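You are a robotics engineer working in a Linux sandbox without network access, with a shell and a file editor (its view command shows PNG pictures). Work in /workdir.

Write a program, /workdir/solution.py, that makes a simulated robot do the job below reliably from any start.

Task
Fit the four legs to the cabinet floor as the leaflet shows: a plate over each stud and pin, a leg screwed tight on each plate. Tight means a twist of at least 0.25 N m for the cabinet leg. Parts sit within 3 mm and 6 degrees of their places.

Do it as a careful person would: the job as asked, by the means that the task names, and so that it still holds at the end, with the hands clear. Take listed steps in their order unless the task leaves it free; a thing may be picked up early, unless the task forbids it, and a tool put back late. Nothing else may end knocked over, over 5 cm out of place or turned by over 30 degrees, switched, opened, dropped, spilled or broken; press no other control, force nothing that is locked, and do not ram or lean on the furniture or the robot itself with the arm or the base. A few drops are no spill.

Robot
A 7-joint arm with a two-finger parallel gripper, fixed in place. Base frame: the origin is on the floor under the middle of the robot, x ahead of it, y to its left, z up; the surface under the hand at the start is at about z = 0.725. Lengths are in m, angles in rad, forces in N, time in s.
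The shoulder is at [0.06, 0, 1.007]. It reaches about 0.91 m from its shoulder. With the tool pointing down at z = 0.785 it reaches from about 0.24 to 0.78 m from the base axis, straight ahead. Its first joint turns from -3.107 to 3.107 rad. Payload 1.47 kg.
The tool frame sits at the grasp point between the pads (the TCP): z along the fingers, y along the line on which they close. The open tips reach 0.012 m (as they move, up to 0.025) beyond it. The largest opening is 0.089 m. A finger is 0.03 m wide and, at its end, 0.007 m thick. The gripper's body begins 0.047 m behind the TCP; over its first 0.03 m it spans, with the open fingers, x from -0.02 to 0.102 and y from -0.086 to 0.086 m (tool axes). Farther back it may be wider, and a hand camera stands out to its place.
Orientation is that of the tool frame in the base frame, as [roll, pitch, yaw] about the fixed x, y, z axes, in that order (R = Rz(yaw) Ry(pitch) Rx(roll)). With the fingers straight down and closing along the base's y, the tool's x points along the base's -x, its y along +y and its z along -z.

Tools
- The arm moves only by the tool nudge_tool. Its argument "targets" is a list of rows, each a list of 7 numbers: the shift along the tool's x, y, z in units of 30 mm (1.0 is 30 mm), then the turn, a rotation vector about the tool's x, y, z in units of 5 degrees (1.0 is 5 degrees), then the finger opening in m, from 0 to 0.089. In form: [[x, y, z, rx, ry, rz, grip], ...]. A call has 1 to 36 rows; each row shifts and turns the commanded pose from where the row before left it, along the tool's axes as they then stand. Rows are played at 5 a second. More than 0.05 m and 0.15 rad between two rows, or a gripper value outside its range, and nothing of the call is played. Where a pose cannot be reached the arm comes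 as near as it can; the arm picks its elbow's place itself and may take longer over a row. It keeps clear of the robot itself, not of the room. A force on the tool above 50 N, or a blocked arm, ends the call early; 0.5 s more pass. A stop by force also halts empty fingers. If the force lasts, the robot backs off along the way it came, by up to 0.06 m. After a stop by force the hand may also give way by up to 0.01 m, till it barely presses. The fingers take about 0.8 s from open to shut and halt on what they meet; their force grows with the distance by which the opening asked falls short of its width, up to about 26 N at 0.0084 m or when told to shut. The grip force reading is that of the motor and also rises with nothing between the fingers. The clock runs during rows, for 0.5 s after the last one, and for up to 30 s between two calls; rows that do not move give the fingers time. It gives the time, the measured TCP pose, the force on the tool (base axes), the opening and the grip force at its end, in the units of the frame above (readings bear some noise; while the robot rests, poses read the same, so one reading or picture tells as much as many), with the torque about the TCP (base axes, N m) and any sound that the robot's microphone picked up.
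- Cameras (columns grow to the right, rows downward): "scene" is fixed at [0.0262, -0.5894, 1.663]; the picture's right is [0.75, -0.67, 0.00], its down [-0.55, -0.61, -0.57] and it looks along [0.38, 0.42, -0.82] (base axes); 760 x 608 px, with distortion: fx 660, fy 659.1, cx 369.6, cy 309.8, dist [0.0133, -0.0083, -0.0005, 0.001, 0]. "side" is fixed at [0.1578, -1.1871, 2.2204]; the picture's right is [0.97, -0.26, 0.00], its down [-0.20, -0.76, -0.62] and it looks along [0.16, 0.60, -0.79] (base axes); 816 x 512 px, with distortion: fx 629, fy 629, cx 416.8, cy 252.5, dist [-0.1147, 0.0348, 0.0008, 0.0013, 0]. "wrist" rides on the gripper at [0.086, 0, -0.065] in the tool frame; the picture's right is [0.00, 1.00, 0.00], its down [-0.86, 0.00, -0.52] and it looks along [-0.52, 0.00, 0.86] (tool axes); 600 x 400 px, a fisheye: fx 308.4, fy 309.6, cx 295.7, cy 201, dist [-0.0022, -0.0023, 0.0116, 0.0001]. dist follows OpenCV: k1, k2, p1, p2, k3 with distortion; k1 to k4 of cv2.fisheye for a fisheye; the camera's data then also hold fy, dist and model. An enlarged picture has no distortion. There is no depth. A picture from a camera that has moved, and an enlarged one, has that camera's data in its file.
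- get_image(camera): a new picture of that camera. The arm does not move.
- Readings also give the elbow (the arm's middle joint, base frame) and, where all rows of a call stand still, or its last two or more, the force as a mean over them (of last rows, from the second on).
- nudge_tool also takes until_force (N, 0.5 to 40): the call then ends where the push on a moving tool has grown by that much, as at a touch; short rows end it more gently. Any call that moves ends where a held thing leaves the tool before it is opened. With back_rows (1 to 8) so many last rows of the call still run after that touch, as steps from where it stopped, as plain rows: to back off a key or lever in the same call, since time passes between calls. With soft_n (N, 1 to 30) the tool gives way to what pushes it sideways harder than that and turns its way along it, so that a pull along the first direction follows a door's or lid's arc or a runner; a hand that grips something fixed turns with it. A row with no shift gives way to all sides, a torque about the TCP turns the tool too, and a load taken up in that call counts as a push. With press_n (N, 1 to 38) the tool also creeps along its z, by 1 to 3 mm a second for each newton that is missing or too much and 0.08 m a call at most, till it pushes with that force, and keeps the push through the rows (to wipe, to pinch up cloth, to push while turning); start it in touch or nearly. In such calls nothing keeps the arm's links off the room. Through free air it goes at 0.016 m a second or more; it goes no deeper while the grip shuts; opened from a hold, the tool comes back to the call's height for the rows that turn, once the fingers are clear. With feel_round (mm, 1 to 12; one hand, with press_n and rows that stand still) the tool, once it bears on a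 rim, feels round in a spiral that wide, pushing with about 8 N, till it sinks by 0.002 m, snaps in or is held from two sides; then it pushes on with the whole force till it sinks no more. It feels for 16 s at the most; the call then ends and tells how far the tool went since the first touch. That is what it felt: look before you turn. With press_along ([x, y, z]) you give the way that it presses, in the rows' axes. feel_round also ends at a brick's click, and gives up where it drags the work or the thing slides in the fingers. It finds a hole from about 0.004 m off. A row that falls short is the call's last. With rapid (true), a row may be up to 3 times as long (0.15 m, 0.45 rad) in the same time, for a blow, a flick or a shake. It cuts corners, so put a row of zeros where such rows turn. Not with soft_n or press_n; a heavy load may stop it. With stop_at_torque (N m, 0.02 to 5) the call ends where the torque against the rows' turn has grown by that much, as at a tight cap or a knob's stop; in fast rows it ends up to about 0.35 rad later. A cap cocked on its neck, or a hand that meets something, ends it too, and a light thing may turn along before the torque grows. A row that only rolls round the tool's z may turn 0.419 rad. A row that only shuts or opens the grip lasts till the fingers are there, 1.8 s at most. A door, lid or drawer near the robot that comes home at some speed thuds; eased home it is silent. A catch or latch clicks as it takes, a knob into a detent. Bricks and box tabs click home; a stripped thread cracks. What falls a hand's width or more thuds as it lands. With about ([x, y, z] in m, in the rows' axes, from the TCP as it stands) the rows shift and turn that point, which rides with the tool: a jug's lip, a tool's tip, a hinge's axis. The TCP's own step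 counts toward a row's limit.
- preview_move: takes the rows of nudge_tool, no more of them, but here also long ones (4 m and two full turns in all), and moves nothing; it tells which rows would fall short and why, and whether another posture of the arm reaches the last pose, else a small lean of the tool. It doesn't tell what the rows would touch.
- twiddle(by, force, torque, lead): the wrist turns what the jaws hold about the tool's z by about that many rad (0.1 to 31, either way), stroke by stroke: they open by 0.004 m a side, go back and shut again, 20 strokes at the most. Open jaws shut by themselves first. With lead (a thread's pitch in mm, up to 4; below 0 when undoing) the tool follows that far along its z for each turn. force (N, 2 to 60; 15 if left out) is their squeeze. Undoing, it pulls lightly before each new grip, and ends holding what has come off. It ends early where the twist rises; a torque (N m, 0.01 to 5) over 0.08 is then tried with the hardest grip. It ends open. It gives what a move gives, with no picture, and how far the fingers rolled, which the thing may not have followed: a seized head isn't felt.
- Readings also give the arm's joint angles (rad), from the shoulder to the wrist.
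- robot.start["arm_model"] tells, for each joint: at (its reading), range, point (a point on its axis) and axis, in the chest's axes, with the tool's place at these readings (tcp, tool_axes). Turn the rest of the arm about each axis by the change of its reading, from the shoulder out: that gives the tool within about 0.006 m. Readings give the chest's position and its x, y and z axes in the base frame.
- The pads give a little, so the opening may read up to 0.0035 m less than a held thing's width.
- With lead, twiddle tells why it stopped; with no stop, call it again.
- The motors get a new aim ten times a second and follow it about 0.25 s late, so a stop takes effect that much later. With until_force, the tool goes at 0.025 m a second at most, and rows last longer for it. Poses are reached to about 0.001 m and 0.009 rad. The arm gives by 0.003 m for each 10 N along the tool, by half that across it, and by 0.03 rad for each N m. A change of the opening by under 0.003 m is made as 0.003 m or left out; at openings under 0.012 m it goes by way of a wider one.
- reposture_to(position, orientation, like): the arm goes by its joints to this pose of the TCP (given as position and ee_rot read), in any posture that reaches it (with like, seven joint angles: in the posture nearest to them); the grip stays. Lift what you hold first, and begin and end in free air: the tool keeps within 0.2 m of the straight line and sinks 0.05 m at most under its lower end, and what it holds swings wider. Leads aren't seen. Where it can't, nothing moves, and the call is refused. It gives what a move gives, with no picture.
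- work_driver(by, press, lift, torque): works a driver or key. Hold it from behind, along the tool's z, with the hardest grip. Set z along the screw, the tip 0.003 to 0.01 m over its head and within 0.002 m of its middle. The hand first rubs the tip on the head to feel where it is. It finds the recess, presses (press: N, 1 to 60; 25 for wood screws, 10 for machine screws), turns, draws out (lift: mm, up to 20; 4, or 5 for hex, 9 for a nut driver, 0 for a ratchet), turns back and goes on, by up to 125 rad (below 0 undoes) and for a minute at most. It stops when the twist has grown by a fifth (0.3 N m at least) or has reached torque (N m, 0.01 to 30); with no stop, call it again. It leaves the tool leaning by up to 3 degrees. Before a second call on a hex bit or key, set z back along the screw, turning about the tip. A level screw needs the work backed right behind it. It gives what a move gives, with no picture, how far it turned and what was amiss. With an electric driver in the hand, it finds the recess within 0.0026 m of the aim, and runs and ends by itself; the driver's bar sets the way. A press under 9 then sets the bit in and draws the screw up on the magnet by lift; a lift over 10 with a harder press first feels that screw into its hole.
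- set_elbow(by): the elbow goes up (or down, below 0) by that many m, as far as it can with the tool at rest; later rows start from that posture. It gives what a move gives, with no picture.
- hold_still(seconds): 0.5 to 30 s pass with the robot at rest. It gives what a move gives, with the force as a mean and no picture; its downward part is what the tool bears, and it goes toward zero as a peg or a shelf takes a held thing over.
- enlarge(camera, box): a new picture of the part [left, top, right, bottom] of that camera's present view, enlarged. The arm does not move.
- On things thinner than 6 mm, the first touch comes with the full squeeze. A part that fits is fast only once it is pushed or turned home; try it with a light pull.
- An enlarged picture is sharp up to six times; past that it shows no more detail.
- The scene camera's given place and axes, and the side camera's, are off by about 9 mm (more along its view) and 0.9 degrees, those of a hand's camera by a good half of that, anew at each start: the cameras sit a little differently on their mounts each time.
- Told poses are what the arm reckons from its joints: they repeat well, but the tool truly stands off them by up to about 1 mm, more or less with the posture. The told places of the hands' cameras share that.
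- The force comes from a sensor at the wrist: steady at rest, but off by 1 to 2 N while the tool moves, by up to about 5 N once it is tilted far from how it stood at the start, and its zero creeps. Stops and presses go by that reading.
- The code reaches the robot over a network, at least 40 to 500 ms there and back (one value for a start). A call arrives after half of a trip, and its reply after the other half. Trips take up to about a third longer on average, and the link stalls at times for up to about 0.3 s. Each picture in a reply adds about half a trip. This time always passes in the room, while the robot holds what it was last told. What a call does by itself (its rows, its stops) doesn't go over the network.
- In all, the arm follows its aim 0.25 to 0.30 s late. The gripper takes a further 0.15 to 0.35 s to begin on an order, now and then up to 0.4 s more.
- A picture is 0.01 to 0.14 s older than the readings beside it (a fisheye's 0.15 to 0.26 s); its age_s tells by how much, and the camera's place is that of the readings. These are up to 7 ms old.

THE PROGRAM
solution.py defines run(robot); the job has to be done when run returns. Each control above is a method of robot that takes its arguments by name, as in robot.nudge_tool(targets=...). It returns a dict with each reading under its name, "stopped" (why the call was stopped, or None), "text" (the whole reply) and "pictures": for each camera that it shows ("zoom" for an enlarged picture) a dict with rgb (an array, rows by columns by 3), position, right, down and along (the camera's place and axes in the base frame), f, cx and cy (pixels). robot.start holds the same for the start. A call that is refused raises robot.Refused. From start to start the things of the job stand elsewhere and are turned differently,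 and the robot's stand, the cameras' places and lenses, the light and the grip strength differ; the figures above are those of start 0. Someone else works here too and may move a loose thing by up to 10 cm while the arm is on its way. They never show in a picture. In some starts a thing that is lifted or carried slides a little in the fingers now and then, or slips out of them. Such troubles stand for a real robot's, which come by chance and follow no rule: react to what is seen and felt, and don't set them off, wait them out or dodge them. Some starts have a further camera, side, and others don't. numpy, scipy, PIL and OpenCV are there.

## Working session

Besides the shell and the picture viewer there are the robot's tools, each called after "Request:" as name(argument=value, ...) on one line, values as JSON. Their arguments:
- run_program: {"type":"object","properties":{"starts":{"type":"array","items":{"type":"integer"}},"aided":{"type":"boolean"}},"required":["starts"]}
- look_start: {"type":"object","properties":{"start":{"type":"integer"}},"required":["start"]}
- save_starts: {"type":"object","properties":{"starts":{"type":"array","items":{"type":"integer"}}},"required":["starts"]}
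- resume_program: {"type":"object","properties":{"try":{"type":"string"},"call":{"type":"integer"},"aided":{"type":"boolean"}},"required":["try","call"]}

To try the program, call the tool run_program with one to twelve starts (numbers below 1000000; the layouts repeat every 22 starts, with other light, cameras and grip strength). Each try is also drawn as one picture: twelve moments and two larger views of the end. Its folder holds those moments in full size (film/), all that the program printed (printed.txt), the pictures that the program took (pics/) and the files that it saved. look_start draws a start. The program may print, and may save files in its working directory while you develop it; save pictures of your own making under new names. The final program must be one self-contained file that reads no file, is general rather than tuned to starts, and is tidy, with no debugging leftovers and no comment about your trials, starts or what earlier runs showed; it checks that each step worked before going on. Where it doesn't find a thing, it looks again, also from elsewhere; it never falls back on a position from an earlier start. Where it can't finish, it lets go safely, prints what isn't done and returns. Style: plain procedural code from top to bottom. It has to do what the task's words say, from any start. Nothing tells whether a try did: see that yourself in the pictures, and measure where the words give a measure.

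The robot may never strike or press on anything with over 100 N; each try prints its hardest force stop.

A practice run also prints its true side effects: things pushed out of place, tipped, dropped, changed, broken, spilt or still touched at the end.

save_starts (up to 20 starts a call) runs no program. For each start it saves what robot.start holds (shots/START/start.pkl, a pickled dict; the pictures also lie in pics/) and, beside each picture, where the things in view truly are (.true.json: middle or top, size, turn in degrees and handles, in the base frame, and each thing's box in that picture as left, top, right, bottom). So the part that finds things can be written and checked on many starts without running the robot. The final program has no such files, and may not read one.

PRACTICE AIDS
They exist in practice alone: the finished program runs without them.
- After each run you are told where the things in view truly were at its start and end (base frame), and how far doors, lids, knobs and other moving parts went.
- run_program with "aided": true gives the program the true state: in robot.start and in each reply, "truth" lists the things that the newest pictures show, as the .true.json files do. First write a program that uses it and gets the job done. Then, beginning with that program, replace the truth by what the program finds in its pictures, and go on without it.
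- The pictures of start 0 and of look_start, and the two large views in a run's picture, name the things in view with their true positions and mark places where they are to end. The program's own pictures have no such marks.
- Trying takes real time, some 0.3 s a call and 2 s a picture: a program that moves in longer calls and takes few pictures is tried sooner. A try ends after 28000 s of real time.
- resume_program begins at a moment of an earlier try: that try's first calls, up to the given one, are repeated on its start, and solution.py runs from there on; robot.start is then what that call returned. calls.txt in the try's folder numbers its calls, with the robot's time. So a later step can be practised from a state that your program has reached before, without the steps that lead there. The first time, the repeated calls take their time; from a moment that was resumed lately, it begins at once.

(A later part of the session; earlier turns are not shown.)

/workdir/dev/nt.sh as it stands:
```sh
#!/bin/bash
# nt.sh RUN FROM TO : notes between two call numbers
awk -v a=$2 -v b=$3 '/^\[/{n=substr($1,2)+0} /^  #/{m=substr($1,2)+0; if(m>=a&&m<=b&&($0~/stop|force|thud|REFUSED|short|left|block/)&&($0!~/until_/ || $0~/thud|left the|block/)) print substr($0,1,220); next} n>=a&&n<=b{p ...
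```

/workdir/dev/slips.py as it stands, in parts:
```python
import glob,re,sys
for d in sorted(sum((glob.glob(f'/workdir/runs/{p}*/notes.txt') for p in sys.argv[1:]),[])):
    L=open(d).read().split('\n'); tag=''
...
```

```bash
cd /workdir && F='^ leg\|look_closer leg\|> take\|> get_clear\|look_in_hand\|survey\|^ plate'; dev/nt.sh 017_start40 511 690 | grep -v "$F" | cut -c1-150; echo; dev/nt.sh 017_start23 41 178 | grep -v "$F\|feel_to" | cut -c1-150 | head -24; echo;  dev/nt.sh 017_start23 447 780 | grep -v "$F" | cut -c1-150
```

```text
[511 946s] PRINT Trouble: practice drop.
[549 1043s] look_closer plate [479.8 300.2 749. ] ax[55. 83.5 -0. ] s0.59 True z[ 0. 0. 100.]
[555 1055s] look_closer plate [454.1 -84.6 766.9] ax[ 1.9 -96.3 -26.8] s0.45 True z[100. 1.8 0.6]
[555 1056s] next_move plate [479.8 300.2 749. ] ax[55. 83.5 -0. ] s0.59 -> lying [472. 196.8 743. ] costs 1.8 0.7 w0.085 o0.089 z[ -0. -0. -100.]
[558 1061s] look_at_part plate [478.8 300.3 749. ] ax[54.6 83.8 -0. ] s0.74 found 0.79
[560 1063s] feel_to left -0.2 xy [-0.6 0.6] F[0.0, 0.3, -1.2]
[561 1064s] feel_to left 0.5 xy [ 0.5 -0.1] F[0.1, 0.3, -1.3]
[563 1067s] > set_down
[568 1074s] feel_to left 0.3 xy [-0.5 -0.2] F[0.3, 0.4, -2.1]
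[569 1077s] feel_to left 9.2 xy [-0.5 -0.1] F[-0.1, 0.2, -0.7]
[571 1079s] next_move plate [479.8 210.2 749. ] ax[50. 86.6 0. ] s1.00 -> station 0 [444.5 311.1 743. ] costs 0.4 1.0 w0.054 o0.078 z[ 0. 0. -100.]
[574 1085s] look_at_part plate [480.1 209.5 749. ] ax[50.8 86.2 0. ] s0.80 found 0.82
[576 1088s] feel_to left -0.5 xy [ 0.8 -0.1] F[-0.3, 0.3, -1.3]
[577 1089s] feel_to left -0.3 xy [ 0. -0.2] F[-0.2, 0.4, -1.4]
[579 1092s] > mount
[581 1095s] see_seat [441.5 311.2 743. ] rv[-0. 0. 90.3] {'plate': (0.82), 'station': (0.67), 'stud': (0.66)}
[585 1098s] centre_over part off [ 0.2 -0.1 33.1] lag [-0.1 0.1 -0. ]
[586 1107s] feel_to left 5.0 xy [ 0. -0.1] F[-0.4, 0.2, -0.8]
[590 1110s] see_fitted [ 0. -0.3 0.8] ang 0.006 0.78
[590 1110s] PRINT A plate is fitted at corner 1.
[590 1110s] next_move leg [ 467.3 -245.5 748.8] ax[-64.1 76.7 3.6] s0.68 -> lying [ 757.3 -125.5 747. ] costs 0.7 1.8 w0.05 o0.074 z[ 43.7 -52.3 -73.2
[593 1116s] look_at_part leg [ 467.5 -243.8 748.8] ax[-64.4 76.4 3.6] s0.83 found 0.88
[595 1118s] feel_to left -0.0 xy [-0.5 -0.5] F[0.0, -0.5, -0.5]
[596 1118s] feel_to left -0.1 xy [-0.1 -0.3] F[0.2, -0.5, -0.8]
[598 1121s] > set_down
[603 1132s] feel_to left 0.2 xy [ 0.4 -0.3] F[-0.1, -0.4, -2.4]
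[604 1133s] feel_to left 14.9 xy [ 0.9 -0.2] F[0.3, -0.4, -1.2]
[606 1135s] PRINT Trouble: no plate can be seen and taken.
 #638 nudge_t target=36 t=1457.3 p=[0.4968, 0.4752, 1.1578] F=[-0.4, 0.5, -3.1] o=0.0885 q=[3.1, -0.7, -1.5, 1.3, 2.0, -0.8, -2.6] ['out of reach, app
 #640 nudge_t target=14 t=1470.3 p=[0.6178, 0.2685, 1.0458] F=[-0.4, -1.0, -1.3] o=0.0885 q=[3.1, -1.0, -1.6, 1.1, 1.8, -1.4, -2.6] ['out of reach, ap
[652 1278s] look_closer plate [453.8 -84.7 767.2] ax[ 1.9 -96.2 -27.1] s0.42 True z[100. 1.9 0.3]
[652 1278s] PRINT Trouble: no plate can be seen and taken.
[687 1371s] look_closer plate [454. -84.7 766.8] ax[ 2.4 -96.5 -26. ] s0.36 True z[100. 2.6 -0.1]
[687 1371s] PRINT Trouble: no plate can be seen and taken.

[41 93s] PRINT Trouble: practice drop.
[60 131s] look_closer plate [464.4 185.1 749. ] ax[ 3.3 99.9 0. ] s0.56 False z[ 0. -0. 100.]
[60 131s] next_move plate [464.4 185.1 749. ] ax[ 3.3 99.9 0. ] s0.56 -> lying [477.8 282.9 725. ] costs 1.8 0.7 w0.085 o0.089 z[ -0. 0. -100.]
[62 136s] look_at_part None found 0.36
[62 136s] PRINT Trouble: a plate isn't where it was.
[77 169s] look_closer plate [464.3 184.9 749. ] ax[ 4.1 99.9 0. ] s0.56 False z[ 0. -0. 100.]
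[77 169s] next_move plate [464.3 184.9 749. ] ax[ 4.1 99.9 0. ] s0.56 -> lying [477.8 282.6 725. ] costs 1.8 0.7 w0.085 o0.089 z[ -0. 0. -100.]
[79 174s] look_at_part None found 0.40
[79 174s] PRINT Trouble: a plate isn't where it was.
[95 207s] look_closer plate [464.3 185.1 749. ] ax[ 3.4 99.9 0. ] s0.57 False z[ 0. -0. 100.]
[95 207s] next_move plate [464.3 185.1 749. ] ax[ 3.4 99.9 0. ] s0.57 -> lying [447.7 282.8 725. ] costs 2.0 0.8 w0.085 o0.089 z[ -0. 0. -100.]
[97 212s] look_at_part None found 0.37
[97 212s] PRINT Trouble: a plate isn't where it was.
[112 242s] look_closer plate [464.6 184.9 749. ] ax[ 2.7 100. 0. ] s0.56 False z[ 0. -0. 100.]
[112 243s] next_move plate [571.6 290.1 731. ] ax[-11. 99.4 -0. ] s0.72 -> station 1 [580.9 164.1 743. ] costs 0.6 1.1 w0.054 o0.078 z[ 0. -0. -100.]
[114 248s] look_at_part plate [571.7 288.6 731. ] ax[-10.5 99.4 -0. ] s0.73 found 0.80
[119 254s] > mount
[121 257s] see_seat [579.1 163. 743. ] rv[ 0. -0. 88.6] {'plate': (0.8), 'station': (0.7)}
[127 264s] PRINT Trouble: practice drop.
[145 303s] look_closer plate [465.4 183.4 759.8] ax[ -1.4 99. -13.7] s0.48 True z[50.1 12.6 85.6]
[145 304s] next_move plate [465.4 183.4 759.8] ax[ -1.4 99. -13.7] s0.48 -> lying [480.9 273.4 725. ] costs 1.7 0.9 w0.054 o0.078 z[ -9.1 46.1 -88.3]
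[147 308s] look_at_part plate [464.8 184.2 759.8] ax[ -1.1 99. -13.7] s0.81 found 0.86
 #151 nudge_t target=2 t=382.0 p=[0.475, 0.1673, 0.7847] F=[0.6, -0.8, 0.4] o=0.0139 q=[0.2, 0.3, 0.1, 2.3, 0.8, 0.7, -1.3] stopped in row 2: the held
[152 315s] PRINT Trouble: the fingers missed the plate.

[447 851s] PRINT Trouble: practice drop.
[483 950s] look_closer plate [657.3 180.9 731. ] ax[13.8 99. -0. ] s0.51 True z[ -0. 0. 100.]
[487 959s] look_closer plate [607.1 175.9 749. ] ax[22.2 97.5 -0. ] s0.00 False z[ 0. -0. 100.]
[492 971s] look_closer plate [597.7 167.6 749. ] ax[100. 0. 0.] s0.00 False z[ 0. 0. 100.]
[492 971s] next_move plate [657.3 180.9 731. ] ax[13.8 99. -0. ] s0.51 -> lying [649.6 284.4 725. ] costs 2.1 0.7 w0.085 o0.089 z[ 0. -0. -100.]
[494 977s] look_at_part None found 0.67
[494 977s] PRINT Trouble: a plate isn't where it was.
[527 1073s] look_closer plate [657.3 180.7 731. ] ax[13.7 99.1 -0. ] s0.52 True z[ 0. 0. 100.]
[531 1082s] look_closer plate [607. 175.9 749. ] ax[21. 97.8 -0. ] s0.47 False z[ 0. 0. 100.]
[531 1083s] next_move plate [607. 175.9 749. ] ax[21. 97.8 -0. ] s0.47 -> lying [622.5 265.9 725. ] costs 1.7 0.7 w0.085 o0.089 z[ -0. -0. -100.]
[533 1088s] look_at_part None found 0.38
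[533 1088s] PRINT Trouble: a plate isn't where it was.
[567 1175s] look_closer plate [657.3 180.9 731. ] ax[14. 99. -0.] s0.42 True z[ -0. 0. 100.]
[571 1183s] look_closer plate [607.3 176.1 749. ] ax[21. 97.8 -0. ] s0.47 False z[ 0. 0. 100.]
[571 1184s] next_move plate [607.3 176.1 749. ] ax[21. 97.8 -0. ] s0.47 -> lying [561.8 266.1 725. ] costs 1.8 0.8 w0.085 o0.089 z[ -0. -0. -100.]
[573 1189s] look_at_part None found 0.37
[573 1189s] PRINT Trouble: a plate isn't where it was.
[607 1280s] look_closer plate [657.3 180.5 731. ] ax[13.8 99. 0. ] s0.46 True z[ -0. 0. 100.]
[611 1289s] look_closer plate [607. 175.8 749. ] ax[20.4 97.9 -0. ] s0.47 False z[ 0. 0. 100.]
[611 1289s] next_move plate [657.3 180.5 731. ] ax[13.8 99. 0. ] s0.46 -> lying [672.8 270.5 725. ] costs 2.3 1.0 w0.085 o0.089 z[ 33.9 -4.7 -94. ]
[613 1294s] look_at_part plate [657.6 181. 731. ] ax[13.7 99.1 0. ] s0.67 found 0.75
[615 1296s] feel_to left 0.4 xy [-0. 0.4] F[-0.2, -0.1, 0.5]
[616 1297s] feel_to left -0.1 xy [ 0.2 -0.2] F[-0.2, -0.2, 0.3]
[618 1301s] > set_down
[623 1310s] feel_to left -0.5 xy [-0.2 -0. ] F[-0.4, -0.1, 0.3]
[624 1313s] feel_to left 8.1 xy [0.5 0.1] F[-0.4, -0.1, 1.1]
[626 1315s] next_move plate [ 394.5 -334.8 731. ] ax[-31.4 94.9 -0. ] s0.79 -> station 2 [ 575.1 -215.6 743. ] costs 0.3 1.5 w0.054 o0.078 z[ 0. 0. -1
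[628 1319s] look_at_part plate [ 393.9 -335.3 731. ] ax[-31. 95.1 -0. ] s0.79 found 0.86
[630 1321s] feel_to left 0.1 xy [0.3 0.9] F[-0.3, -0.3, 0.6]
[631 1322s] feel_to left 0.7 xy [-0.5 -0.3] F[-0.1, -0.1, 0.4]
[633 1325s] > mount
[635 1332s] see_seat [ 573.6 -216.1 743. ] rv[ -0. 0. -90.7] {'plate': (0.86), 'station': (0.66)}
[640 1338s] centre_over part off [ 0.1 0. 31.8] lag [-0. -0. 0.3]
[641 1346s] feel_to left 3.9 xy [0.1 0.5] F[-0.4, -0.4, 0.8]
[645 1350s] see_fitted [ 0.6 -0. -0.7] ang 0.007 0.76
[645 1350s] PRINT A plate is fitted at corner 3.
[645 1351s] next_move plate [607. 175.8 749. ] ax[20.4 97.9 -0. ] s0.47 -> lying [584.8 309.2 725. ] costs 1.7 0.7 w0.085 o0.089 z[ -0. -0. -100.]
[647 1354s] look_at_part None found 0.11
[647 1354s] PRINT Trouble: a plate isn't where it was.
[661 1389s] look_closer plate [642.6 179.7 736.2] ax[27.8 95.9 -6.2] s0.38 True z[17.7 1.3 98.4]
[661 1389s] next_move plate [658.1 271.5 731. ] ax[-100. 0.1 -0. ] s0.70 -> station 1 [580.4 164.5 743. ] costs 0.4 0.9 w0.054 o0.078 z[ 0. -0. -100.]
[663 1393s] look_at_part plate [658.4 270.6 731. ] ax[-100. 0.1 -0. ] s0.82 found 0.87
[665 1396s] feel_to left 0.4 xy [0.3 0.8] F[-0.3, -0.5, 0.9]
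[666 1397s] feel_to left -0.4 xy [-0.6 0.1] F[-0.3, -0.3, 0.7]
[668 1400s] > mount
[670 1405s] see_seat [579.3 163.1 743. ] rv[ 0. -0. 89.] {'plate': (0.87), 'station': (0.74), 'stud': (0.62)}
[674 1410s] centre_over part off [ 0.1 -0.1 33.1] lag [-0.1 0. -0.1]
[675 1413s] feel_to left 29.1 xy [-0.1 0.2] F[-0.4, -0.2, 0.2]
[679 1418s] see_seat [579.6 163.3 743. ] rv[ 0. -0. 89.4] {'plate': (0.86), 'station': (0.72), 'stud': (0.62)}
[686 1426s] centre_over part off [ 0.1 -0.5 31.7] lag [-0.1 0.3 -0.1]
[687 1429s] feel_to left 29.3 xy [-0.2 -1. ] F[-0.7, -0.2, 0.5]
[691 1435s] see_seat [579.2 163.2 743. ] rv[ 0. -0. 88.9] {'plate': (0.86), 'station': (0.71), 'stud': (0.62)}
[695 1440s] centre_over part off [-0.4 -0. 32.7] lag [0.2 0. 0.1]
[696 1449s] feel_to left 4.0 xy [-0.3 0.8] F[-1.7, 0.9, 0.9]
[700 1454s] see_fitted [ 0.9 -0.1 -0.2] ang 0.011 0.78
[700 1454s] PRINT A plate is fitted at corner 2.
[700 1454s] next_move plate [ 630.6 -400.9 731. ] ax[ 79.1 -61.2 0. ] s0.70 -> station 3 [ 430.2 -214.8 743. ] costs 1.1 1.7 w0.054 o0.078 z[ 0. 0. -1
[703 1458s] look_at_part plate [ 628.6 -402.3 731. ] ax[ 78.8 -61.6 0. ] s0.84 found 0.89
[705 1460s] feel_to left -0.8 xy [-1.8 -0.2] F[-0.5, -0.2, 0.4]
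[706 1461s] feel_to left 0.3 xy [-0. -0.8] F[0.0, -0.4, 0.8]
[708 1465s] > mount
[712 1481s] see_seat [ 429.4 -213.6 743. ] rv[ -0. -0. -90.8] {'plate': (0.89), 'station': (0.61), 'stud': (0.82)}
[716 1485s] centre_over part off [-0.3 0.2 33. ] lag [ 0.2 -0.1 -0. ]
[717 1493s] feel_to left 4.2 xy [ 0.3 -0.2] F[-0.1, -0.1, 1.0]
[721 1496s] see_fitted [ 0.4 -1. -0.7] ang 0.008 0.77
[721 1496s] PRINT A plate is fitted at corner 4.
[721 1496s] PRINT Trouble: no plate can be seen and taken.
[737 1531s] look_closer plate [653.2 181. 738.8] ax[22.1 97.1 -9.3] s0.60 True z[31.5 1.9 94.9]
[737 1531s] next_move plate [653.2 181. 738.8] ax[22.1 97.1 -9.3] s0.60 -> station 0 [436.9 166.6 743. ] costs 2.8 1.3 w0.054 o0.062 z[-31.5 -1.9 -94.
[740 1536s] look_at_part plate [653.4 180.4 738.8] ax[21.6 97.2 -9.3] s0.81 found 0.87
[742 1538s] feel_to left 0.0 xy [0.7 0.6] F[-0.4, -0.3, 0.9]
[743 1539s] feel_to left -0.5 xy [0.4 0.4] F[-0.2, -0.3, 0.5]
[745 1543s] PRINT Trouble: the fingers missed the plate.
[760 1574s] look_closer plate [633. 190.7 731. ] ax[40.5 91.4 0. ] s0.46 True z[ -0. -0. 100.]
[760 1574s] PRINT Trouble: no plate can be seen and taken.
[776 1606s] look_closer plate [633. 190.4 731. ] ax[40. 91.6 -0. ] s0.62 True z[ -0. 0. 100.]
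[776 1607s] PRINT Trouble: no plate can be seen and taken.
```

```bash
cd /workdir && grep "^  #6[0-4][0-9] " runs/017_start40/notes.txt | grep -v "get_image\|enlarge" | sed -n '7,40p' | sed 's/F=\[[^]]*\] o=[0-9.]*//; s/ t=[0-9.]*//' | cut -c1-200; echo; grep -h "^  #" runs/0{10,13,14,16,17}*/notes.txt | python -c "
import sys,re,numpy as np
q=np.array([eval(re.search(r'q=(\[.*?\])',l).group(1)) for l in sys.stdin if 'q=[' in l])
print(len(q),[(np.abs(q[:,2])>t).mean().round(4) for t in (0.6,1,1.3)],(np.abs(q[:,0])>1.6).mean(),(q[:,5]<0).mean())"; grep -c "set_elb" runs/0{10,13,14,16,17}*/notes.txt | tr '\n' ' ' | sed 's/runs\///g; s/\/notes.txt//g'; grep -c "out of reach" runs/0{10,13,14,16,17}*/notes.txt | tr '\n' ' ' | sed 's/runs\///g; s/\/notes.txt//g'
```

```text
  #607 nudge_t target=4 p=[0.6628, -0.1254, 0.9451]  q=[-2.8, -0.6, 2.1, 1.8, -1.7, -0.8, 1.8]   (1s)
  #608 nudge_t target=2 p=[0.6625, -0.126, 0.9452]  q=[-2.8, -0.6, 2.1, 1.8, -1.7, -0.8, 1.8]   (1s)
  #609 nudge_t target=36 p=[0.4533, 0.2425, 1.0634]  q=[-0.9, 0.4, 2.1, 2.4, 1.4, -1.1, -1.4]   (4s)
  #610 nudge_t target=10 p=[0.3955, 0.3447, 1.0961]  q=[-0.3, 0.7, 1.9, 1.7, 2.1, -1.3, -2.4]   (2s)
  #611 set_elb by=0.2 p=[0.3957, 0.3449, 1.0971]  q=[-0.4, 0.3, 1.5, 1.6, 2.7, -1.0, -2.8]  ['out of reach, approached as far as the arm can: row 1'] (1s)
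  #613 nudge_t target=36 p=[0.5, 0.1683, 1.1346]  q=[-1.2, 0.8, 2.2, 2.0, 2.0, -0.9, -2.5]   (4s)
  #614 nudge_t target=9 p=[0.523, 0.1284, 1.0946]  q=[-0.9, 0.6, 1.8, 1.7, 2.2, -1.2, -2.4]   (1s)
  #615 set_elb by=0.2 p=[0.5231, 0.1286, 1.0942]  q=[-0.9, 0.2, 1.5, 1.6, 2.7, -1.0, -2.8]  ['out of reach, approached as far as the arm can: row 1'] (1s)
  #617 nudge_t target=36 p=[0.5234, -0.0811, 1.1143]  q=[-1.9, 0.7, 2.2, 2.1, 2.1, -0.8, -2.5]   (4s)
  #618 nudge_t target=9 p=[0.5235, -0.1283, 1.0946]  q=[-1.5, 0.6, 1.8, 1.7, 2.3, -1.2, -2.5]   (1s)
  #619 set_elb by=0.2 p=[0.5235, -0.1287, 1.095]  q=[-1.5, 0.3, 1.6, 1.6, 2.6, -1.0, -2.7]  ['out of reach, approached as far as the arm can: row 1'] (1s)
  #621 nudge_t target=36 p=[0.4221, -0.2995, 1.1553]  q=[-2.3, 0.8, 2.3, 2.0, 2.0, -1.0, -2.5]   (4s)
  #622 nudge_t target=11 p=[0.3945, -0.345, 1.0953]  q=[-2.0, 0.6, 1.8, 1.7, 2.2, -1.2, -2.4]   (1s)
  #623 set_elb by=0.2 p=[0.3949, -0.3449, 1.0951]  q=[-1.9, 0.1, 1.2, 1.6, 2.9, -1.0, -3.0]  ['out of reach, approached as far as the arm can: row 1'] (1s)
  #625 nudge_t target=36 p=[0.3726, -0.345, 1.1722]  q=[-0.0, -0.5, -0.5, 2.0, 2.5, -0.6, -2.7]   (8s)
  #626 nudge_t target=12 p=[0.2707, -0.2661, 1.0247]  q=[-0.0, -0.5, -0.5, 2.3, 2.6, -0.8, -2.5]   (2s)
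  #627 set_elb by=0.2 p=[0.2716, -0.266, 1.025]  q=[-0.2, -0.5, -0.4, 2.3, 2.7, -0.8, -2.6]  ['out of reach, approached as far as the arm can: row 1'] (1s)
  #629 nudge_t target=33 p=[0.3843, -0.0995, 1.0254]  q=[0.7, -0.6, -0.5, 2.3, 2.5, -0.9, -2.4]   (4s)
  #630 set_elb by=0.2 p=[0.3844, -0.0997, 1.0255]  q=[0.2, -0.5, -0.3, 2.3, 2.8, -0.8, -2.8]  ['out of reach, approached as far as the arm can: row 1'] (1s)
  #632 nudge_t target=35 p=[0.3858, 0.1002, 1.0255]  q=[1.2, -0.6, -0.5, 2.3, 2.5, -0.9, -2.5]   (4s)
  #633 set_elb by=0.2 p=[0.386, 0.1003, 1.0255]  q=[1.0, -0.5, -0.4, 2.3, 2.6, -0.8, -2.6]  ['out of reach, approached as far as the arm can: row 1'] (1s)
  #635 nudge_t target=33 p=[0.2709, 0.2659, 1.0256]  q=[1.9, -0.6, -0.6, 2.3, 2.4, -0.9, -2.4]   (4s)
  #636 set_elb by=0.2 p=[0.2712, 0.2662, 1.0256]  q=[1.4, -0.5, -0.3, 2.3, 2.8, -0.8, -2.8]  ['out of reach, approached as far as the arm can: row 1'] (1s)
  #638 nudge_t target=36 p=[0.4968, 0.4752, 1.1578]  q=[3.1, -0.7, -1.5, 1.3, 2.0, -0.8, -2.6]  ['out of reach, approached as far as the arm can: row 28 (row 28: joint 1 at its end (1 is at the should
  #639 nudge_t target=36 p=[0.5122, 0.3931, 1.3746]  q=[2.9, -0.6, -1.2, 1.1, 1.9, -0.9, -2.8]   (4s)
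  #640 nudge_t target=14 p=[0.6178, 0.2685, 1.0458]  q=[3.1, -1.0, -1.6, 1.1, 1.8, -1.4, -2.6]  ['out of reach, approached as far as the arm can: row 14 (row 14: joint 1 at its end (1 is at the should
  #641 nudge_t target=36 p=[0.5963, 0.0005, 1.5786]  q=[2.1, -0.5, -1.0, 1.0, 1.7, -0.6, -2.7]   (5s)
  #642 nudge_t target=20 p=[0.6347, -0.2786, 1.044]  q=[2.3, -1.0, -1.7, 0.8, 1.8, -1.4, -2.7]   (2s)
  #643 set_elb by=0.2 p=[0.6347, -0.2785, 1.0443]  q=[2.3, -1.0, -1.7, 0.8, 1.8, -1.4, -2.7]  ['out of reach, approached as far as the arm can: row 1'] (1s)
  #645 nudge_t target=36 p=[0.5223, -0.2563, 1.6064]  q=[-0.0, -0.2, -0.3, 1.4, 0.9, -0.0, -1.1]   (4s)
  #646 nudge_t target=18 p=[0.5289, -0.4354, 1.0452]  q=[-0.4, 0.2, -0.3, 1.8, 0.1, 0.6, -0.1]   (2s)
  #648 nudge_t target=14 p=[0.4478, -0.0758, 0.8952]  q=[-0.2, -0.3, -0.0, 2.7, -0.0, 0.5, 0.0]   (7s)

8545 [np.float64(0.1046), np.float64(0.0424), np.float64(0.0357)] 0.03206553540081919 0.05102399063779988
010_start1:24 010_start11:14 010_start3:7 010_start4:15 010_start7:11 010_start8:6 013_start13:16 013_start14:76 013_start16:25 013_start17:23 014_start15:141 014_start18:72 016_start18:86 016_start24:30 016_start27:18 016_start31:45 017_start23:93 017_start25:41 017_start26:16 017_start40:139 010_start1:24 010_start11:14 010_start3:7 010_start4:15 010_start7:11 010_start8:6 013_start13:16 013_start14:76 013_start16:25 013_start17:23 014_start15:138 014_start18:72 016_start18:84 016_start24:30 016_start27:17 016_start31:47 017_start23:93 017_start25:41 017_start26:16 017_start40:141 
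```

```bash
cd /workdir; ls; ls dev; wc -l dev/p[0-9]_*.py; cat solution.py | head -30
```

```text
dev
mont.py
pics
runs
shots
show.sh
solution.py
start0
view
__pycache__
basic.py
cal0.py
ds.py
e1.py
e2.py
e3.py
e4.py
ed.py
fallback_012.py
harness.py
nt.sh
old
p0_head.py
p1_kin.py
p2_move.py
p3_cam.py
p4_see.py
p5_find.py
p6_plan.py
p7_task.py
pick.py
rec.py
sheet.py
slips.py
stats.py
stub.py
stub_drops.py
t_bias.py
t_bias2.py
t_cal.py
t_close.py
t_close2.py
t_close3.py
t_dbg.py
t_g.py
t_hand.py
t_kin.py
t_lean.py
t_onstud.py
t_plan.py
t_st.py
t_stray.py
t_tilt.py
t_top.py
undef.py
x0.pkl
  117 dev/p0_head.py
   68 dev/p1_kin.py
   73 dev/p2_move.py
   53 dev/p3_cam.py
  232 dev/p4_see.py
  270 dev/p5_find.py
  316 dev/p6_plan.py
  481 dev/p7_task.py
 1610 total
import sys; sys.path.insert(0,'/workdir/dev')
import harness
harness.SEED=1
def run(robot): harness.main(robot,harness.stud_drops('plate',8))
```

```bash
cd /workdir; cat dev/p0_*.py dev/p1_*.py dev/p2_*.py
```

```text
"""Fit the four plates, then the four legs, to the cabinet floor.

Everything is found with the hand camera.  A pose is a pair (position, axes), the axes being the
columns of a rotation matrix.  A plate's frame lies at the foot of its stud hole with x toward the
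pin hole; a leg's frame lies at the mouth of its bore with z toward the foot.
"""
import itertools

import cv2
import numpy as np
from scipy.optimize import least_squares
from scipy.spatial.transform import Rotation

X, Y, UP = np.eye(3)
DOWN = np.diag([1.0, -1.0, -1.0])

# The parts, in metres and newton metres.
KINDS = ("plate", "leg")
TABLE_HEIGHT = 0.725
PANEL = np.array([0.48, 0.23, 0.018])
STUD_PLACES = [(0.19, 0.072), (0.19, -0.072), (-0.19, -0.072), (-0.19, 0.072)]
STUD_HEIGHT = 0.027
PIN_OFFSET = 0.036
PLATE_THICKNESS = 0.012
LEG_LENGTH = 0.1
THREAD_LENGTH = 0.006
THREAD_PITCH_MM = 1.5
TORQUE = 0.4
LEAFLET = np.array([0.42, 0.297])
LEAFLET_LEAN = 0.48
WALL_BEHIND_LEAFLET = 0.23

# The hand.
WIDE_OPEN = 0.089
FINGER_THICKNESS = (0, 0.007, 0.03, 0.055, 0.08), (0.007, 0.014, 0.016, 0.03, 0.042)
CAMERA_PLACE = np.array([0.086, 0.0, -0.065])
CAMERA_AXES = Rotation.from_euler("zy", [np.pi / 2, -0.5455]).as_matrix()
HELD_SIGHT_OFFSET = np.array([0.001, 0.0, 0.0])

# What is known of the robot and the room while the program runs.
S = {}


class Mishap(Exception):
    """A step didn't work out; the robot has to get clear and look again."""


# ---------------------------------------------------------------- geometry

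def turn(vector):
    return Rotation.from_rotvec(vector).as_matrix()


def angle_between(a, b):
    return Rotation.from_matrix(a.T @ b).magnitude()


def unit(vector):
    return vector / np.linalg.norm(vector)


def unit_rows(vectors):
    return vectors / np.maximum(np.linalg.norm(vectors, axis=-1, keepdims=True), 1e-12)


def heading(angle):
    return np.array([np.cos(angle), np.sin(angle), 0.0])


def bearing(vector):
    return np.arctan2(vector[1], vector[0])


def gap(a, b):
    """Distance between two points as seen from above."""
    return np.hypot(a[0] - b[0], a[1] - b[1])


def compose(a, b):
    return a[0] + a[1] @ b[0], a[1] @ b[1]


def inverse(pose):
    return -pose[1].T @ pose[0], pose[1].T


def shifted(pose, by):
    return pose[0] + by, pose[1]


def aligned(axes, direction):
    """The axes, turned the shortest way till their z points in the direction."""
    return Rotation.align_vectors(direction, axes[:, 2])[0].as_matrix() @ axes


def with_x_toward(z, direction):
    """Axes with the given z, and x as near to the direction as it can be."""
    y = unit(np.cross(z, direction))
    return np.c_[np.cross(y, z), y, z]


def to_world(pose, points):
    return pose[0] + points @ pose[1].T


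def to_local(pose, points):
    return (points - pose[0]) @ pose[1]


def grid(*axes):
    return np.array(list(itertools.product(*axes)), float)


def ring(radius, z, count=40, x=0.0):
    a = np.arange(count) * 2 * np.pi / count
    return np.c_[x + radius * np.cos(a), radius * np.sin(a), np.full(count, z)]


# ---------------------------------------------------------------- the arm's kinematics

def forward(joints):
    """For rows of joint angles: the TCP, the tool's axes, and each joint's place and axis."""
    model = S["arm"]
    axes = np.tile(np.eye(3), (len(joints), 1, 1))
    origin = np.tile(S["chest"], (len(joints), 1))
    places, hinges = [], []
    for i, (point, axis) in enumerate(zip(model["point"], model["axis"])):
        places.append(origin + axes @ point)
        hinges.append(axes @ axis)
        axes = axes @ turn(np.outer(joints[:, i] - model["at"][i], axis))
        origin = places[-1] - axes @ point
    return (origin + axes @ model["tcp"], axes @ model["tool_axes"].T,
            np.stack(places, 1), np.stack(hinges, 1))


def solve_joints(positions, axes, joints):
    """Joint angles for many tool poses, from the given guesses, and which of them got there."""
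    low, high = S["arm"]["range"].T + np.array([[0.1], [-0.1]])
    low[3], high[3] = 0.55, 2.85
    joints = np.clip(joints, low, high)
    weight = np.tile([1, 1, 0.15, 1, 1, 1, 1.0], (len(joints), 1))
    for _ in range(40):
        tcp, tool, places, hinges = forward(joints)
        twist = Rotation.from_matrix(axes @ tool.transpose(0, 2, 1)).as_rotvec()
        error = np.c_[positions - tcp, 0.3 * twist]
        if np.abs(error).max() < 2e-4:
            break
        jacobian = np.concatenate([np.cross(hinges, tcp[:, None] - places), 0.3 * hinges], 2)
        weighted = jacobian * weight[..., None]
        gram = jacobian.transpose(0, 2, 1) @ weighted + 1e-4 * np.eye(6)
        step = (weighted @ np.linalg.solve(gram, error[..., None]))[..., 0]
        wanted = joints + step / np.maximum(1, np.abs(step).max(1, keepdims=True) / 0.4)
        joints = np.clip(wanted, low, high)
        weight[joints != wanted] *= 0.3
    return joints, np.abs(error).max(1) < 6e-4


def postures(poses):
    """For each tool pose an easy posture and its strain, which is infinite if out of reach."""
    positions, axes = (np.array(column) for column in zip(*poses))
    wrists = positions - 0.2 * axes[:, :, 2] - S["shoulder"]
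    azimuth = np.arctan2(wrists[:, 1], wrists[:, 0])
    roll = (azimuth + np.arctan2(-axes[:, 1, 0] - axes[:, 0, 1], axes[:, 0, 0] - axes[:, 1, 1])
            + np.pi) % (2 * np.pi) - np.pi
    guesses = np.tile([0, 0.4, 0, 1.9, 0, 0.9, 0.0], (3, len(poses), 1))
    guesses[:, :, 0] = azimuth
    guesses[:, :, 6] = roll, roll - 2 * np.pi * np.sign(roll), roll
    guesses[2, :, 5] = -0.4
    joints, reached = solve_joints(np.tile(positions, (3, 1)), np.tile(axes, (3, 1, 1)),
                                   guesses.reshape(-1, 7))
    strain = (np.abs(joints[:, 2]) + 0.3 * joints[:, 4] ** 2 + np.maximum(0, np.abs(joints[:, 6]) - 2.5)
              + np.maximum(0, 0.4 - np.abs(joints[:, 5])) + 2 * np.maximum(0, 0.95 - joints[:, 3])
              + 3 * np.maximum(0, joints[:, 3] - 2.7))
    reached &= (np.abs(joints[:, 2]) < 1.0) & (np.abs(joints[:, 4]) < np.where(joints[:, 5] > 0.25, 2.1, 0.7))
    strain = np.where(reached, strain, np.inf).reshape(3, -1)
    best, index = strain.argmin(0), np.arange(len(poses))
    return joints.reshape(3, -1, 7)[best, index], strain[best, index]


def read_arm(start):
    S["arm"] = {key: np.array(value, float) for key, value in start["arm_model"].items()}
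    S["arm"]["axis"] /= np.linalg.norm(S["arm"]["axis"], axis=1, keepdims=True)
    S["chest"] = np.array(start["chest position"])
    S["shoulder"] = S["chest"] + S["arm"]["point"][0]



# ---------------------------------------------------------------- moving

def measured():
    reply = S["reply"]
    return np.array(reply["position"]), Rotation.from_euler("xyz", reply["ee_rot"]).as_matrix()


def call(control, **arguments):
    """Run a control that gives readings, and notice if the held part is gone."""
    try:
        reply = S["reply"] = getattr(S["robot"], control)(**arguments)
    except S["robot"].Refused as refusal:
        raise Mishap(f"{control} was refused: {refusal}") from None
    S["aim"], held = measured(), S["held"]
    if held and ("left the tool" in (reply["stopped"] or "") or reply["opening"] < held["width"] - 0.025):
        S["held"] = None
        raise Mishap(f"a {held['kind']} slipped out of the fingers")
    return reply


def between(start, end, share):
    twist = Rotation.from_matrix(start[1].T @ end[1]).as_rotvec()
    return start[0] + (end[0] - start[0]) * share, start[1] @ turn(twist * share)


def line(start, end, step):
    """Poses from start (left out) to end, no farther apart than a row may be."""
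    count = int(max(np.linalg.norm(end[0] - start[0]) / step, angle_between(start[1], end[1]) / 0.145)) + 1
    return [between(start, end, share) for share in np.arange(1, count + 1) / count]


def play(poses, **options):
    """Send the tool through the poses.  True if it came to the last one without a stop.

    Rows count from the arm's commanded pose, which isn't told.  S["aim"] estimates it from what
    was asked and what is read, so asking for a pose again takes out half of the error left.
    """
    rows = []
    for before, after in zip([S["aim"]] + poses, poses):
        shift, axes = compose(inverse(before), after)
        twist = Rotation.from_matrix(axes).as_rotvec(degrees=True)
        rows.append(np.r_[shift / 0.03, twist / 5, S["grip"]].tolist())
    for first in range(0, len(rows), 36):
        reply = call("nudge_tool", targets=rows[first:first + 36], **options)
        asked, reached = poses[:first + 36][-1], measured()
        astray = np.linalg.norm(asked[0] - reached[0]) > 0.015 or angle_between(asked[1], reached[1]) > 0.06
        if reply["stopped"] or astray:
            return False
    S["aim"] = between(poses[-1], measured(), 0.5)
    return True


def move(pose, step=0.03):
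    if not play(line(S["aim"], pose, step)):
        raise Mishap("the arm didn't get there")


def rise(height):
    move(shifted(S["aim"], UP * height))


def feel_to(pose, force, step):
    """Go slowly toward the pose, stopping at a touch.  Gives the tool's height above the pose."""
    play(line(S["aim"], pose, step), until_force=force)
    return measured()[0][2] - pose[0][2]


def set_grip(opening):
    S["grip"] = float(min(opening, WIDE_OPEN))
    play([S["aim"]] * 2)
    return S["reply"]["opening"]
```

```bash
cd /workdir; cat dev/p3_*.py dev/p4_*.py
```

```text
# ---------------------------------------------------------------- the hand camera

def mounted(view):
    """The view, with the camera put where the calibration says that it sits on the hand."""
    correction = S["mount"][:3], turn(S["mount"][3:])
    return dict(view, eye=compose(view["told"], correction))


def view_of(picture):
    axes = Rotation.from_matrix(np.c_[picture["right"], picture["down"], picture["along"]])
    told = np.array(picture["position"], float), axes.as_matrix()
    view = dict(picture, told=told, tool=compose(told, inverse((CAMERA_PLACE, CAMERA_AXES))))
    return prepared(mounted(view))


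def project(view, points):
    """Pixels at which points of the base frame show."""
    ray = to_local(view["eye"], points)
    if view.get("model") == "fisheye":
        radius = np.hypot(ray[..., :1], ray[..., 1:2]) + 1e-9
        angle = np.arctan2(radius, ray[..., 2:])
        flat = ray[..., :2] / radius * angle * np.polyval([*view["dist"][::-1], 1], angle ** 2)
    else:
        flat = ray[..., :2] / np.maximum(ray[..., 2:], 0.005)
    return flat * (view["f"], view.get("fy", view["f"])) + (view["cx"], view["cy"])


def sample(image, pixels):
    """The image's values at a table of pixels; zero outside it."""
    return cv2.remap(image, np.clip(pixels, -9999, 9999).astype(np.float32), None, cv2.INTER_LINEAR)


def snapshot():
    return view_of(S["robot"].get_image(camera="wrist")["pictures"]["wrist"])


def close_up(point, size):
    """An enlarged picture that shows a stretch of this size round the point."""
    lens = dict(S["robot"].start["pictures"]["wrist"])
    lens = mounted(dict(lens, told=compose(measured(), (CAMERA_PLACE, CAMERA_AXES))))
    corner = np.array(lens["rgb"].shape[1::-1])
    half = np.clip(lens["f"] * np.arctan(size / 2 / np.linalg.norm(point - lens["eye"][0])), 50, 190)
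    pixel = np.clip(project(lens, point), half, corner - half)
    box = np.r_[pixel - half, pixel + half].astype(int).tolist()
    return view_of(S["robot"].enlarge(camera="wrist", box=box)["pictures"]["zoom"])


def looking_at(point, distance, yaw, lean):
    """The tool pose that puts the point in the picture's middle, the tool leaning toward yaw."""
    axes = turn(UP * yaw) @ turn(-Y * lean) @ DOWN
    return point - axes @ (CAMERA_PLACE + distance * CAMERA_AXES[:, 2]), axes


# ---------------------------------------------------------------- shapes

def plate_outline(z):
    points = np.vstack([ring(0.027, z, 24), ring(0.016, z, 16, 0.042)])
    return points[cv2.convexHull(points[:, :2].astype(np.float32), returnPoints=False)[:, 0]]


def lathe(*profile, x=0.0):
    return np.vstack([ring(radius, z, x=x) for z, radius in profile])


def station_solids(floor):
    return [lathe((floor, 0.005), (0.0255, 0.005), (STUD_HEIGHT, 0.0041)),
            lathe((0, 0.004), (0.0097, 0.004), (0.011, 0.0031), x=PIN_OFFSET)]


# A shape is a list of convex solids and a list of rims, which show when seen from above.
PLATE_SOLID = np.vstack([plate_outline(0), plate_outline(PLATE_THICKNESS)])
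PLATE_RIMS = [plate_outline(PLATE_THICKNESS), ring(0.0047, PLATE_THICKNESS, x=PIN_OFFSET)]
SHAPES = {
    "plate": ([PLATE_SOLID], PLATE_RIMS + [ring(0.0054, PLATE_THICKNESS)]),
    "leg": ([lathe((0, 0.0225), (0.0064, 0.0225), (0.0115, 0.0175)),
             lathe((0.0115, 0.0175), (0.059, 0.0175)), lathe((0.059, 0.014), (0.08, 0.014)),
             lathe((0.08, 0.023), (0.082, 0.025), (0.098, 0.025), (0.1, 0.023))], []),
    "station": (station_solids(0), [ring(0.0041, STUD_HEIGHT), ring(0.0031, 0.011, x=PIN_OFFSET)]),
    "stud": (station_solids(PLATE_THICKNESS)[:1], [ring(0.0041, STUD_HEIGHT)]),
    "panel": ([], [grid([-0.5, 0.5], [-0.5, 0.5], [0])[[0, 1, 3, 2]] * PANEL]),
}
MIDDLE = {"plate": np.array([0.0155, 0, 0.006]), "leg": np.array([0, 0, 0.05]),
          "station": np.array([0.01, 0, 0.012]), "stud": np.array([0, 0, 0.02]), "panel": np.zeros(3)}


def middle(kind, pose):
    return to_world(pose, MIDDLE[kind])


def centre(part):
    return middle(part["kind"], part["pose"])


def is_upright(part):
    return part["kind"] == "leg" and part["pose"][1][2, 2] > 0.7


def fingertip(opening):
    """How far the fingers reach beyond the TCP."""
    return np.interp(opening, [0.036, 0.054, 0.064, 0.075, 0.089], [0.0247, 0.0223, 0.0204, 0.0175, 0.0122])


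def finger_solids(opening):
    """The fingers and their knuckles in the tool frame."""
    tip, pad = fingertip(opening), opening / 2
    sections = [grid([-0.015, 0.015], [pad, pad + thick], [tip - back])
                for back, thick in zip(*FINGER_THICKNESS)]
    return [np.vstack(pair) * (1, side, 1) for side in (-1, 1) for pair in zip(sections, sections[1:])]


# ---------------------------------------------------------------- fitting outlines to pictures

def hull_of(view, points):
    """The corners of a convex solid that make its outline in the view, in order."""
    rays = points - view["eye"][0]
    ahead = unit(rays.mean(0))
    across = np.linalg.svd(ahead[None])[2][1:]
    flat = rays @ across.T / np.maximum(rays @ ahead, 1e-3)[:, None]
    return points[cv2.convexHull(flat.astype(np.float32), returnPoints=False)[:, 0]]


def along_loop(corners, spacing):
    """Evenly spaced points on a closed line, and its direction at each."""
    loop = np.vstack([corners, corners[:1]])
    lengths = np.r_[0, np.cumsum(np.linalg.norm(np.diff(loop, axis=0), axis=1))]
    marks = np.arange(spacing / 2, lengths[-1], spacing)
    side = np.searchsorted(lengths, marks) - 1
    way = np.diff(loop, axis=0)[side] / np.diff(lengths)[side, None]
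    return loop[side] + way * (marks - lengths[side])[:, None], way


def cover(view, solids, grow):
    """Which pixels the solids cover, widened by grow pixels."""
    mask = np.zeros(view["rgb"].shape[:2], np.uint8)
    for solid in solids:
        pixels = project(view, along_loop(hull_of(view, solid), 0.002)[0])
        cv2.fillPoly(mask, [np.clip(pixels, -9999, 9999).round().astype(np.int32)], 1)
    if grow:
        change = cv2.dilate if grow > 0 else cv2.erode
        mask = change(mask, np.ones((2 * abs(grow) + 1,) * 2, np.uint8))
    return mask


def solids_of(kind, pose):
    return [to_world(pose, solid) for solid in SHAPES[kind][0]]


def prepared(view):
    """The view with its brightness and redness, and a mask of what the fingers leave free."""
    smooth = cv2.GaussianBlur(np.float32(view["rgb"]), (0, 0), 0.8 if view.get("model") else 1.5) + 4
    view["shade"], view["tint"] = np.log(smooth.mean(2)), np.log(smooth[..., 0] / smooth[..., 2])
    view["colour"] = np.dstack([smooth.mean(2), smooth[..., 0] - smooth[..., 2]]) / np.percentile(smooth, 70)
    fingers = [to_world(view["tool"], solid) for solid in finger_solids(S["reply"]["opening"])]
    margin = view["f"] * (0.015 if S["mount"].any() else 0.08)
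    view["free"] = 1 - cover(view, fingers, int(margin) + 1)
    view["free"][view["rgb"].max(2) < 1] = 0
    return view


def behind(view, kind, pose):
    """The view with what this thing hides masked out."""
    return dict(view, free=view["free"] & (1 - cover(view, solids_of(kind, pose), int(view["f"] * 0.012) + 1)))


def outline(view, kind, pose):
    """Points of the thing's edges that show in the view, and the edges' normals in the picture."""
    solids, rims = solids_of(kind, pose), SHAPES[kind][1]
    spacing = {"panel": 0.008, "plate": 0.0015, "leg": 0.002}.get(kind, 0.0007)
    pieces = []
    for i, solid in enumerate(solids):
        points, way = along_loop(hull_of(view, solid), spacing)
        rays = unit_rows(points - view["eye"][0])
        shown = np.abs(np.sum(rays * way, 1)) < 0.95
        if len(solids) > 1:
            others = cover(view, solids[:i] + solids[i + 1:], 1)
            shown &= sample(others, project(view, points)[None])[0] == 0
        if kind == "plate":
            shown &= to_local(pose, points)[:, 2] < PLATE_THICKNESS - 1e-4
        pieces.append((points[shown], way[shown]))
    pieces += [along_loop(to_world(pose, rim), spacing) for rim in rims]
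    points, way = (np.vstack(column) for column in zip(*pieces))
    pixels = project(view, points)
    normals = unit_rows(project(view, points + 1e-4 * way) - pixels)[:, ::-1] * (1, -1)
    shown = sample(view["free"], pixels[None])[0] > 0 if len(points) else np.zeros(0, bool)
    return points[shown], normals[shown], shown.mean() if len(points) else 0.0


def edge_profiles(view, pixels, normals, reach):
    """How sharply the colour changes at each step along the normals, from 0 to 1."""
    steps = np.arange(-reach - 1, reach + 2)
    lines = pixels[:, None] + steps[:, None] * normals[:, None]
    along = normals[:, None, ::-1] * (1, -1)
    colour = sum(sample(view["colour"], lines + side * along) for side in (-1.5, 0, 1.5)) / 3
    slope = np.linalg.norm((colour[:, 2:] - colour[:, :-2]) * (1, 2.0), axis=2)
    free = sample(view["free"], lines)
    slope *= free[:, 2:] & free[:, :-2]
    return steps[1:-1], slope ** 2 / (slope ** 2 + 0.05 ** 2), slope


def edge_offsets(view, points, normals, spread):
    """For each outline point the way to the nearest edges in the picture, and their weight."""
    steps, strength, slope = edge_profiles(view, project(view, points), normals, int(2.5 * spread) + 2)
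    before, here, after = slope[:, :-2], slope[:, 1:-1], slope[:, 2:]
    peak = (here > before) & (here >= after)
    place = steps[1:-1] + np.where(peak, (after - before) / (4 * here - 2 * before - 2 * after + 1e-9), 0)
    weight = peak * strength[:, 1:-1] * np.exp(-0.5 * (place / spread) ** 2)
    sharp = weight * np.sqrt(here)
    return (sharp * place).sum(1) / (sharp.sum(1) + 1e-9), weight.max(1)


def nudged(pose, pivot, change):
    """The pose shifted by the first three numbers and turned about the pivot by the others."""
    rotation = turn(change[3:])
    return pivot + rotation @ (pose[0] - pivot) + change[:3], rotation @ pose[1]


def fit(views, kind, pose, leeway, doubt=0.003):
    """Move the pose till its outline lies on the pictures' edges.

    leeway tells how far it may be off along and about the base's axes, doubt how far from the
    edges its outline may start.  Gives the pose and the share of the outline that was found.
    """
    pivot, change, start = middle(kind, pose), np.zeros(6), pose
    leeway = np.maximum(leeway, 1e-6)
    for rough in np.r_[np.geomspace(1, 0.1, 8), 0, 0, 0]:
        normal, right, found, seen = np.diag(leeway ** -2.0), -change / leeway ** 2, [], 0
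        for view in views:
            points, normals, share = outline(view, kind, pose)
            if len(points) < 8:
                continue
            scale = view["f"] / np.linalg.norm(pivot - view["eye"][0])
            finest = max(1.0, 0.0003 * scale)
            spread = max(finest, rough * doubt * scale)
            offsets, weights = edge_offsets(view, points, normals, spread)
            pixels = project(view, points)
            motions = [np.broadcast_to(axis, points.shape) for axis in np.eye(3)]
            motions += [np.cross(axis, points - pivot - change[:3]) for axis in np.eye(3)]
            slopes = np.stack([np.sum((project(view, points + 1e-5 * m) - pixels) * normals, 1) / 1e-5
                               for m in motions], 1)
            weighted = slopes.T * weights / (2 * finest) ** 2
            normal, right = normal + weighted @ slopes, right + weighted @ offsets
            found.append(weights)
            seen += share
        if not found:
            return start, 0.0
        change += np.linalg.solve(normal, right) * (1.5 if rough else 1)
        pose = nudged(start, pivot, change)
    return pose, np.concatenate(found).mean() * min(1, seen / 0.4)


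def slide_to_edges(view, kind, pose, reach):
    """The pose shifted level, by up to reach, to where its outline meets most edges."""
    points, normals, _ = outline(view, kind, pose)
    if len(points) < 8:
        return pose
    slopes = [cv2.Sobel(view["colour"], -1, *order, scale=0.25) * np.float32((1, 2)) for order in ((1, 0), (0, 1))]
    slopes = np.dstack(slopes) * view["free"][..., None]
    span = np.arange(-reach, reach, 0.0004)
    shifts, scores = grid(span, span, [0]), []
    for part in np.array_split(shifts, len(shifts) // 2000 + 1):
        slope = sample(slopes, project(view, points[::2] + part[:, None]))
        across = np.sum((slope[..., :2] * normals[::2, :1] + slope[..., 2:] * normals[::2, 1:]) ** 2, 2)
        scores.append(np.mean(across / (np.sum(slope ** 2, 2) + 0.04 ** 2), 1))
    return shifted(pose, shifts[np.concatenate(scores).argmax()])


def solve_mount(views, poses):
    """Find how the camera sits on the hand from several views of one stud and pin.

    Gives the station's pose and the worst misfit left, in metres.
    """
    marks = np.array([[0, 0, 0.005], [0, 0, STUD_HEIGHT], [PIN_OFFSET, 0, 0.008]])
    seen = [project(view, to_world(pose, marks)) for view, pose in zip(views, poses)]

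    def misfit(values):
        S["mount"] = values[:6]
        points = to_world((values[6:9], turn(UP * values[9])), marks)
        errors = [(project(mounted(view), points) - pixels) * np.linalg.norm(points[0] - view["eye"][0]) / view["f"]
                  for view, pixels in zip(views, seen)]
        priors = np.r_[values[:3] / 0.006, values[3:6] / 0.012, (values[8] - PANEL[2] - TABLE_HEIGHT) / 0.0001]
        return np.r_[np.ravel(errors) / 0.0006, priors]

    best = least_squares(misfit, np.r_[S["mount"], poses[0][0], bearing(poses[0][1][:, 0])], x_scale=0.001).x
    return (best[6:9], turn(UP * best[9])), 0.0006 * np.abs(misfit(best)[:-7]).max()
```

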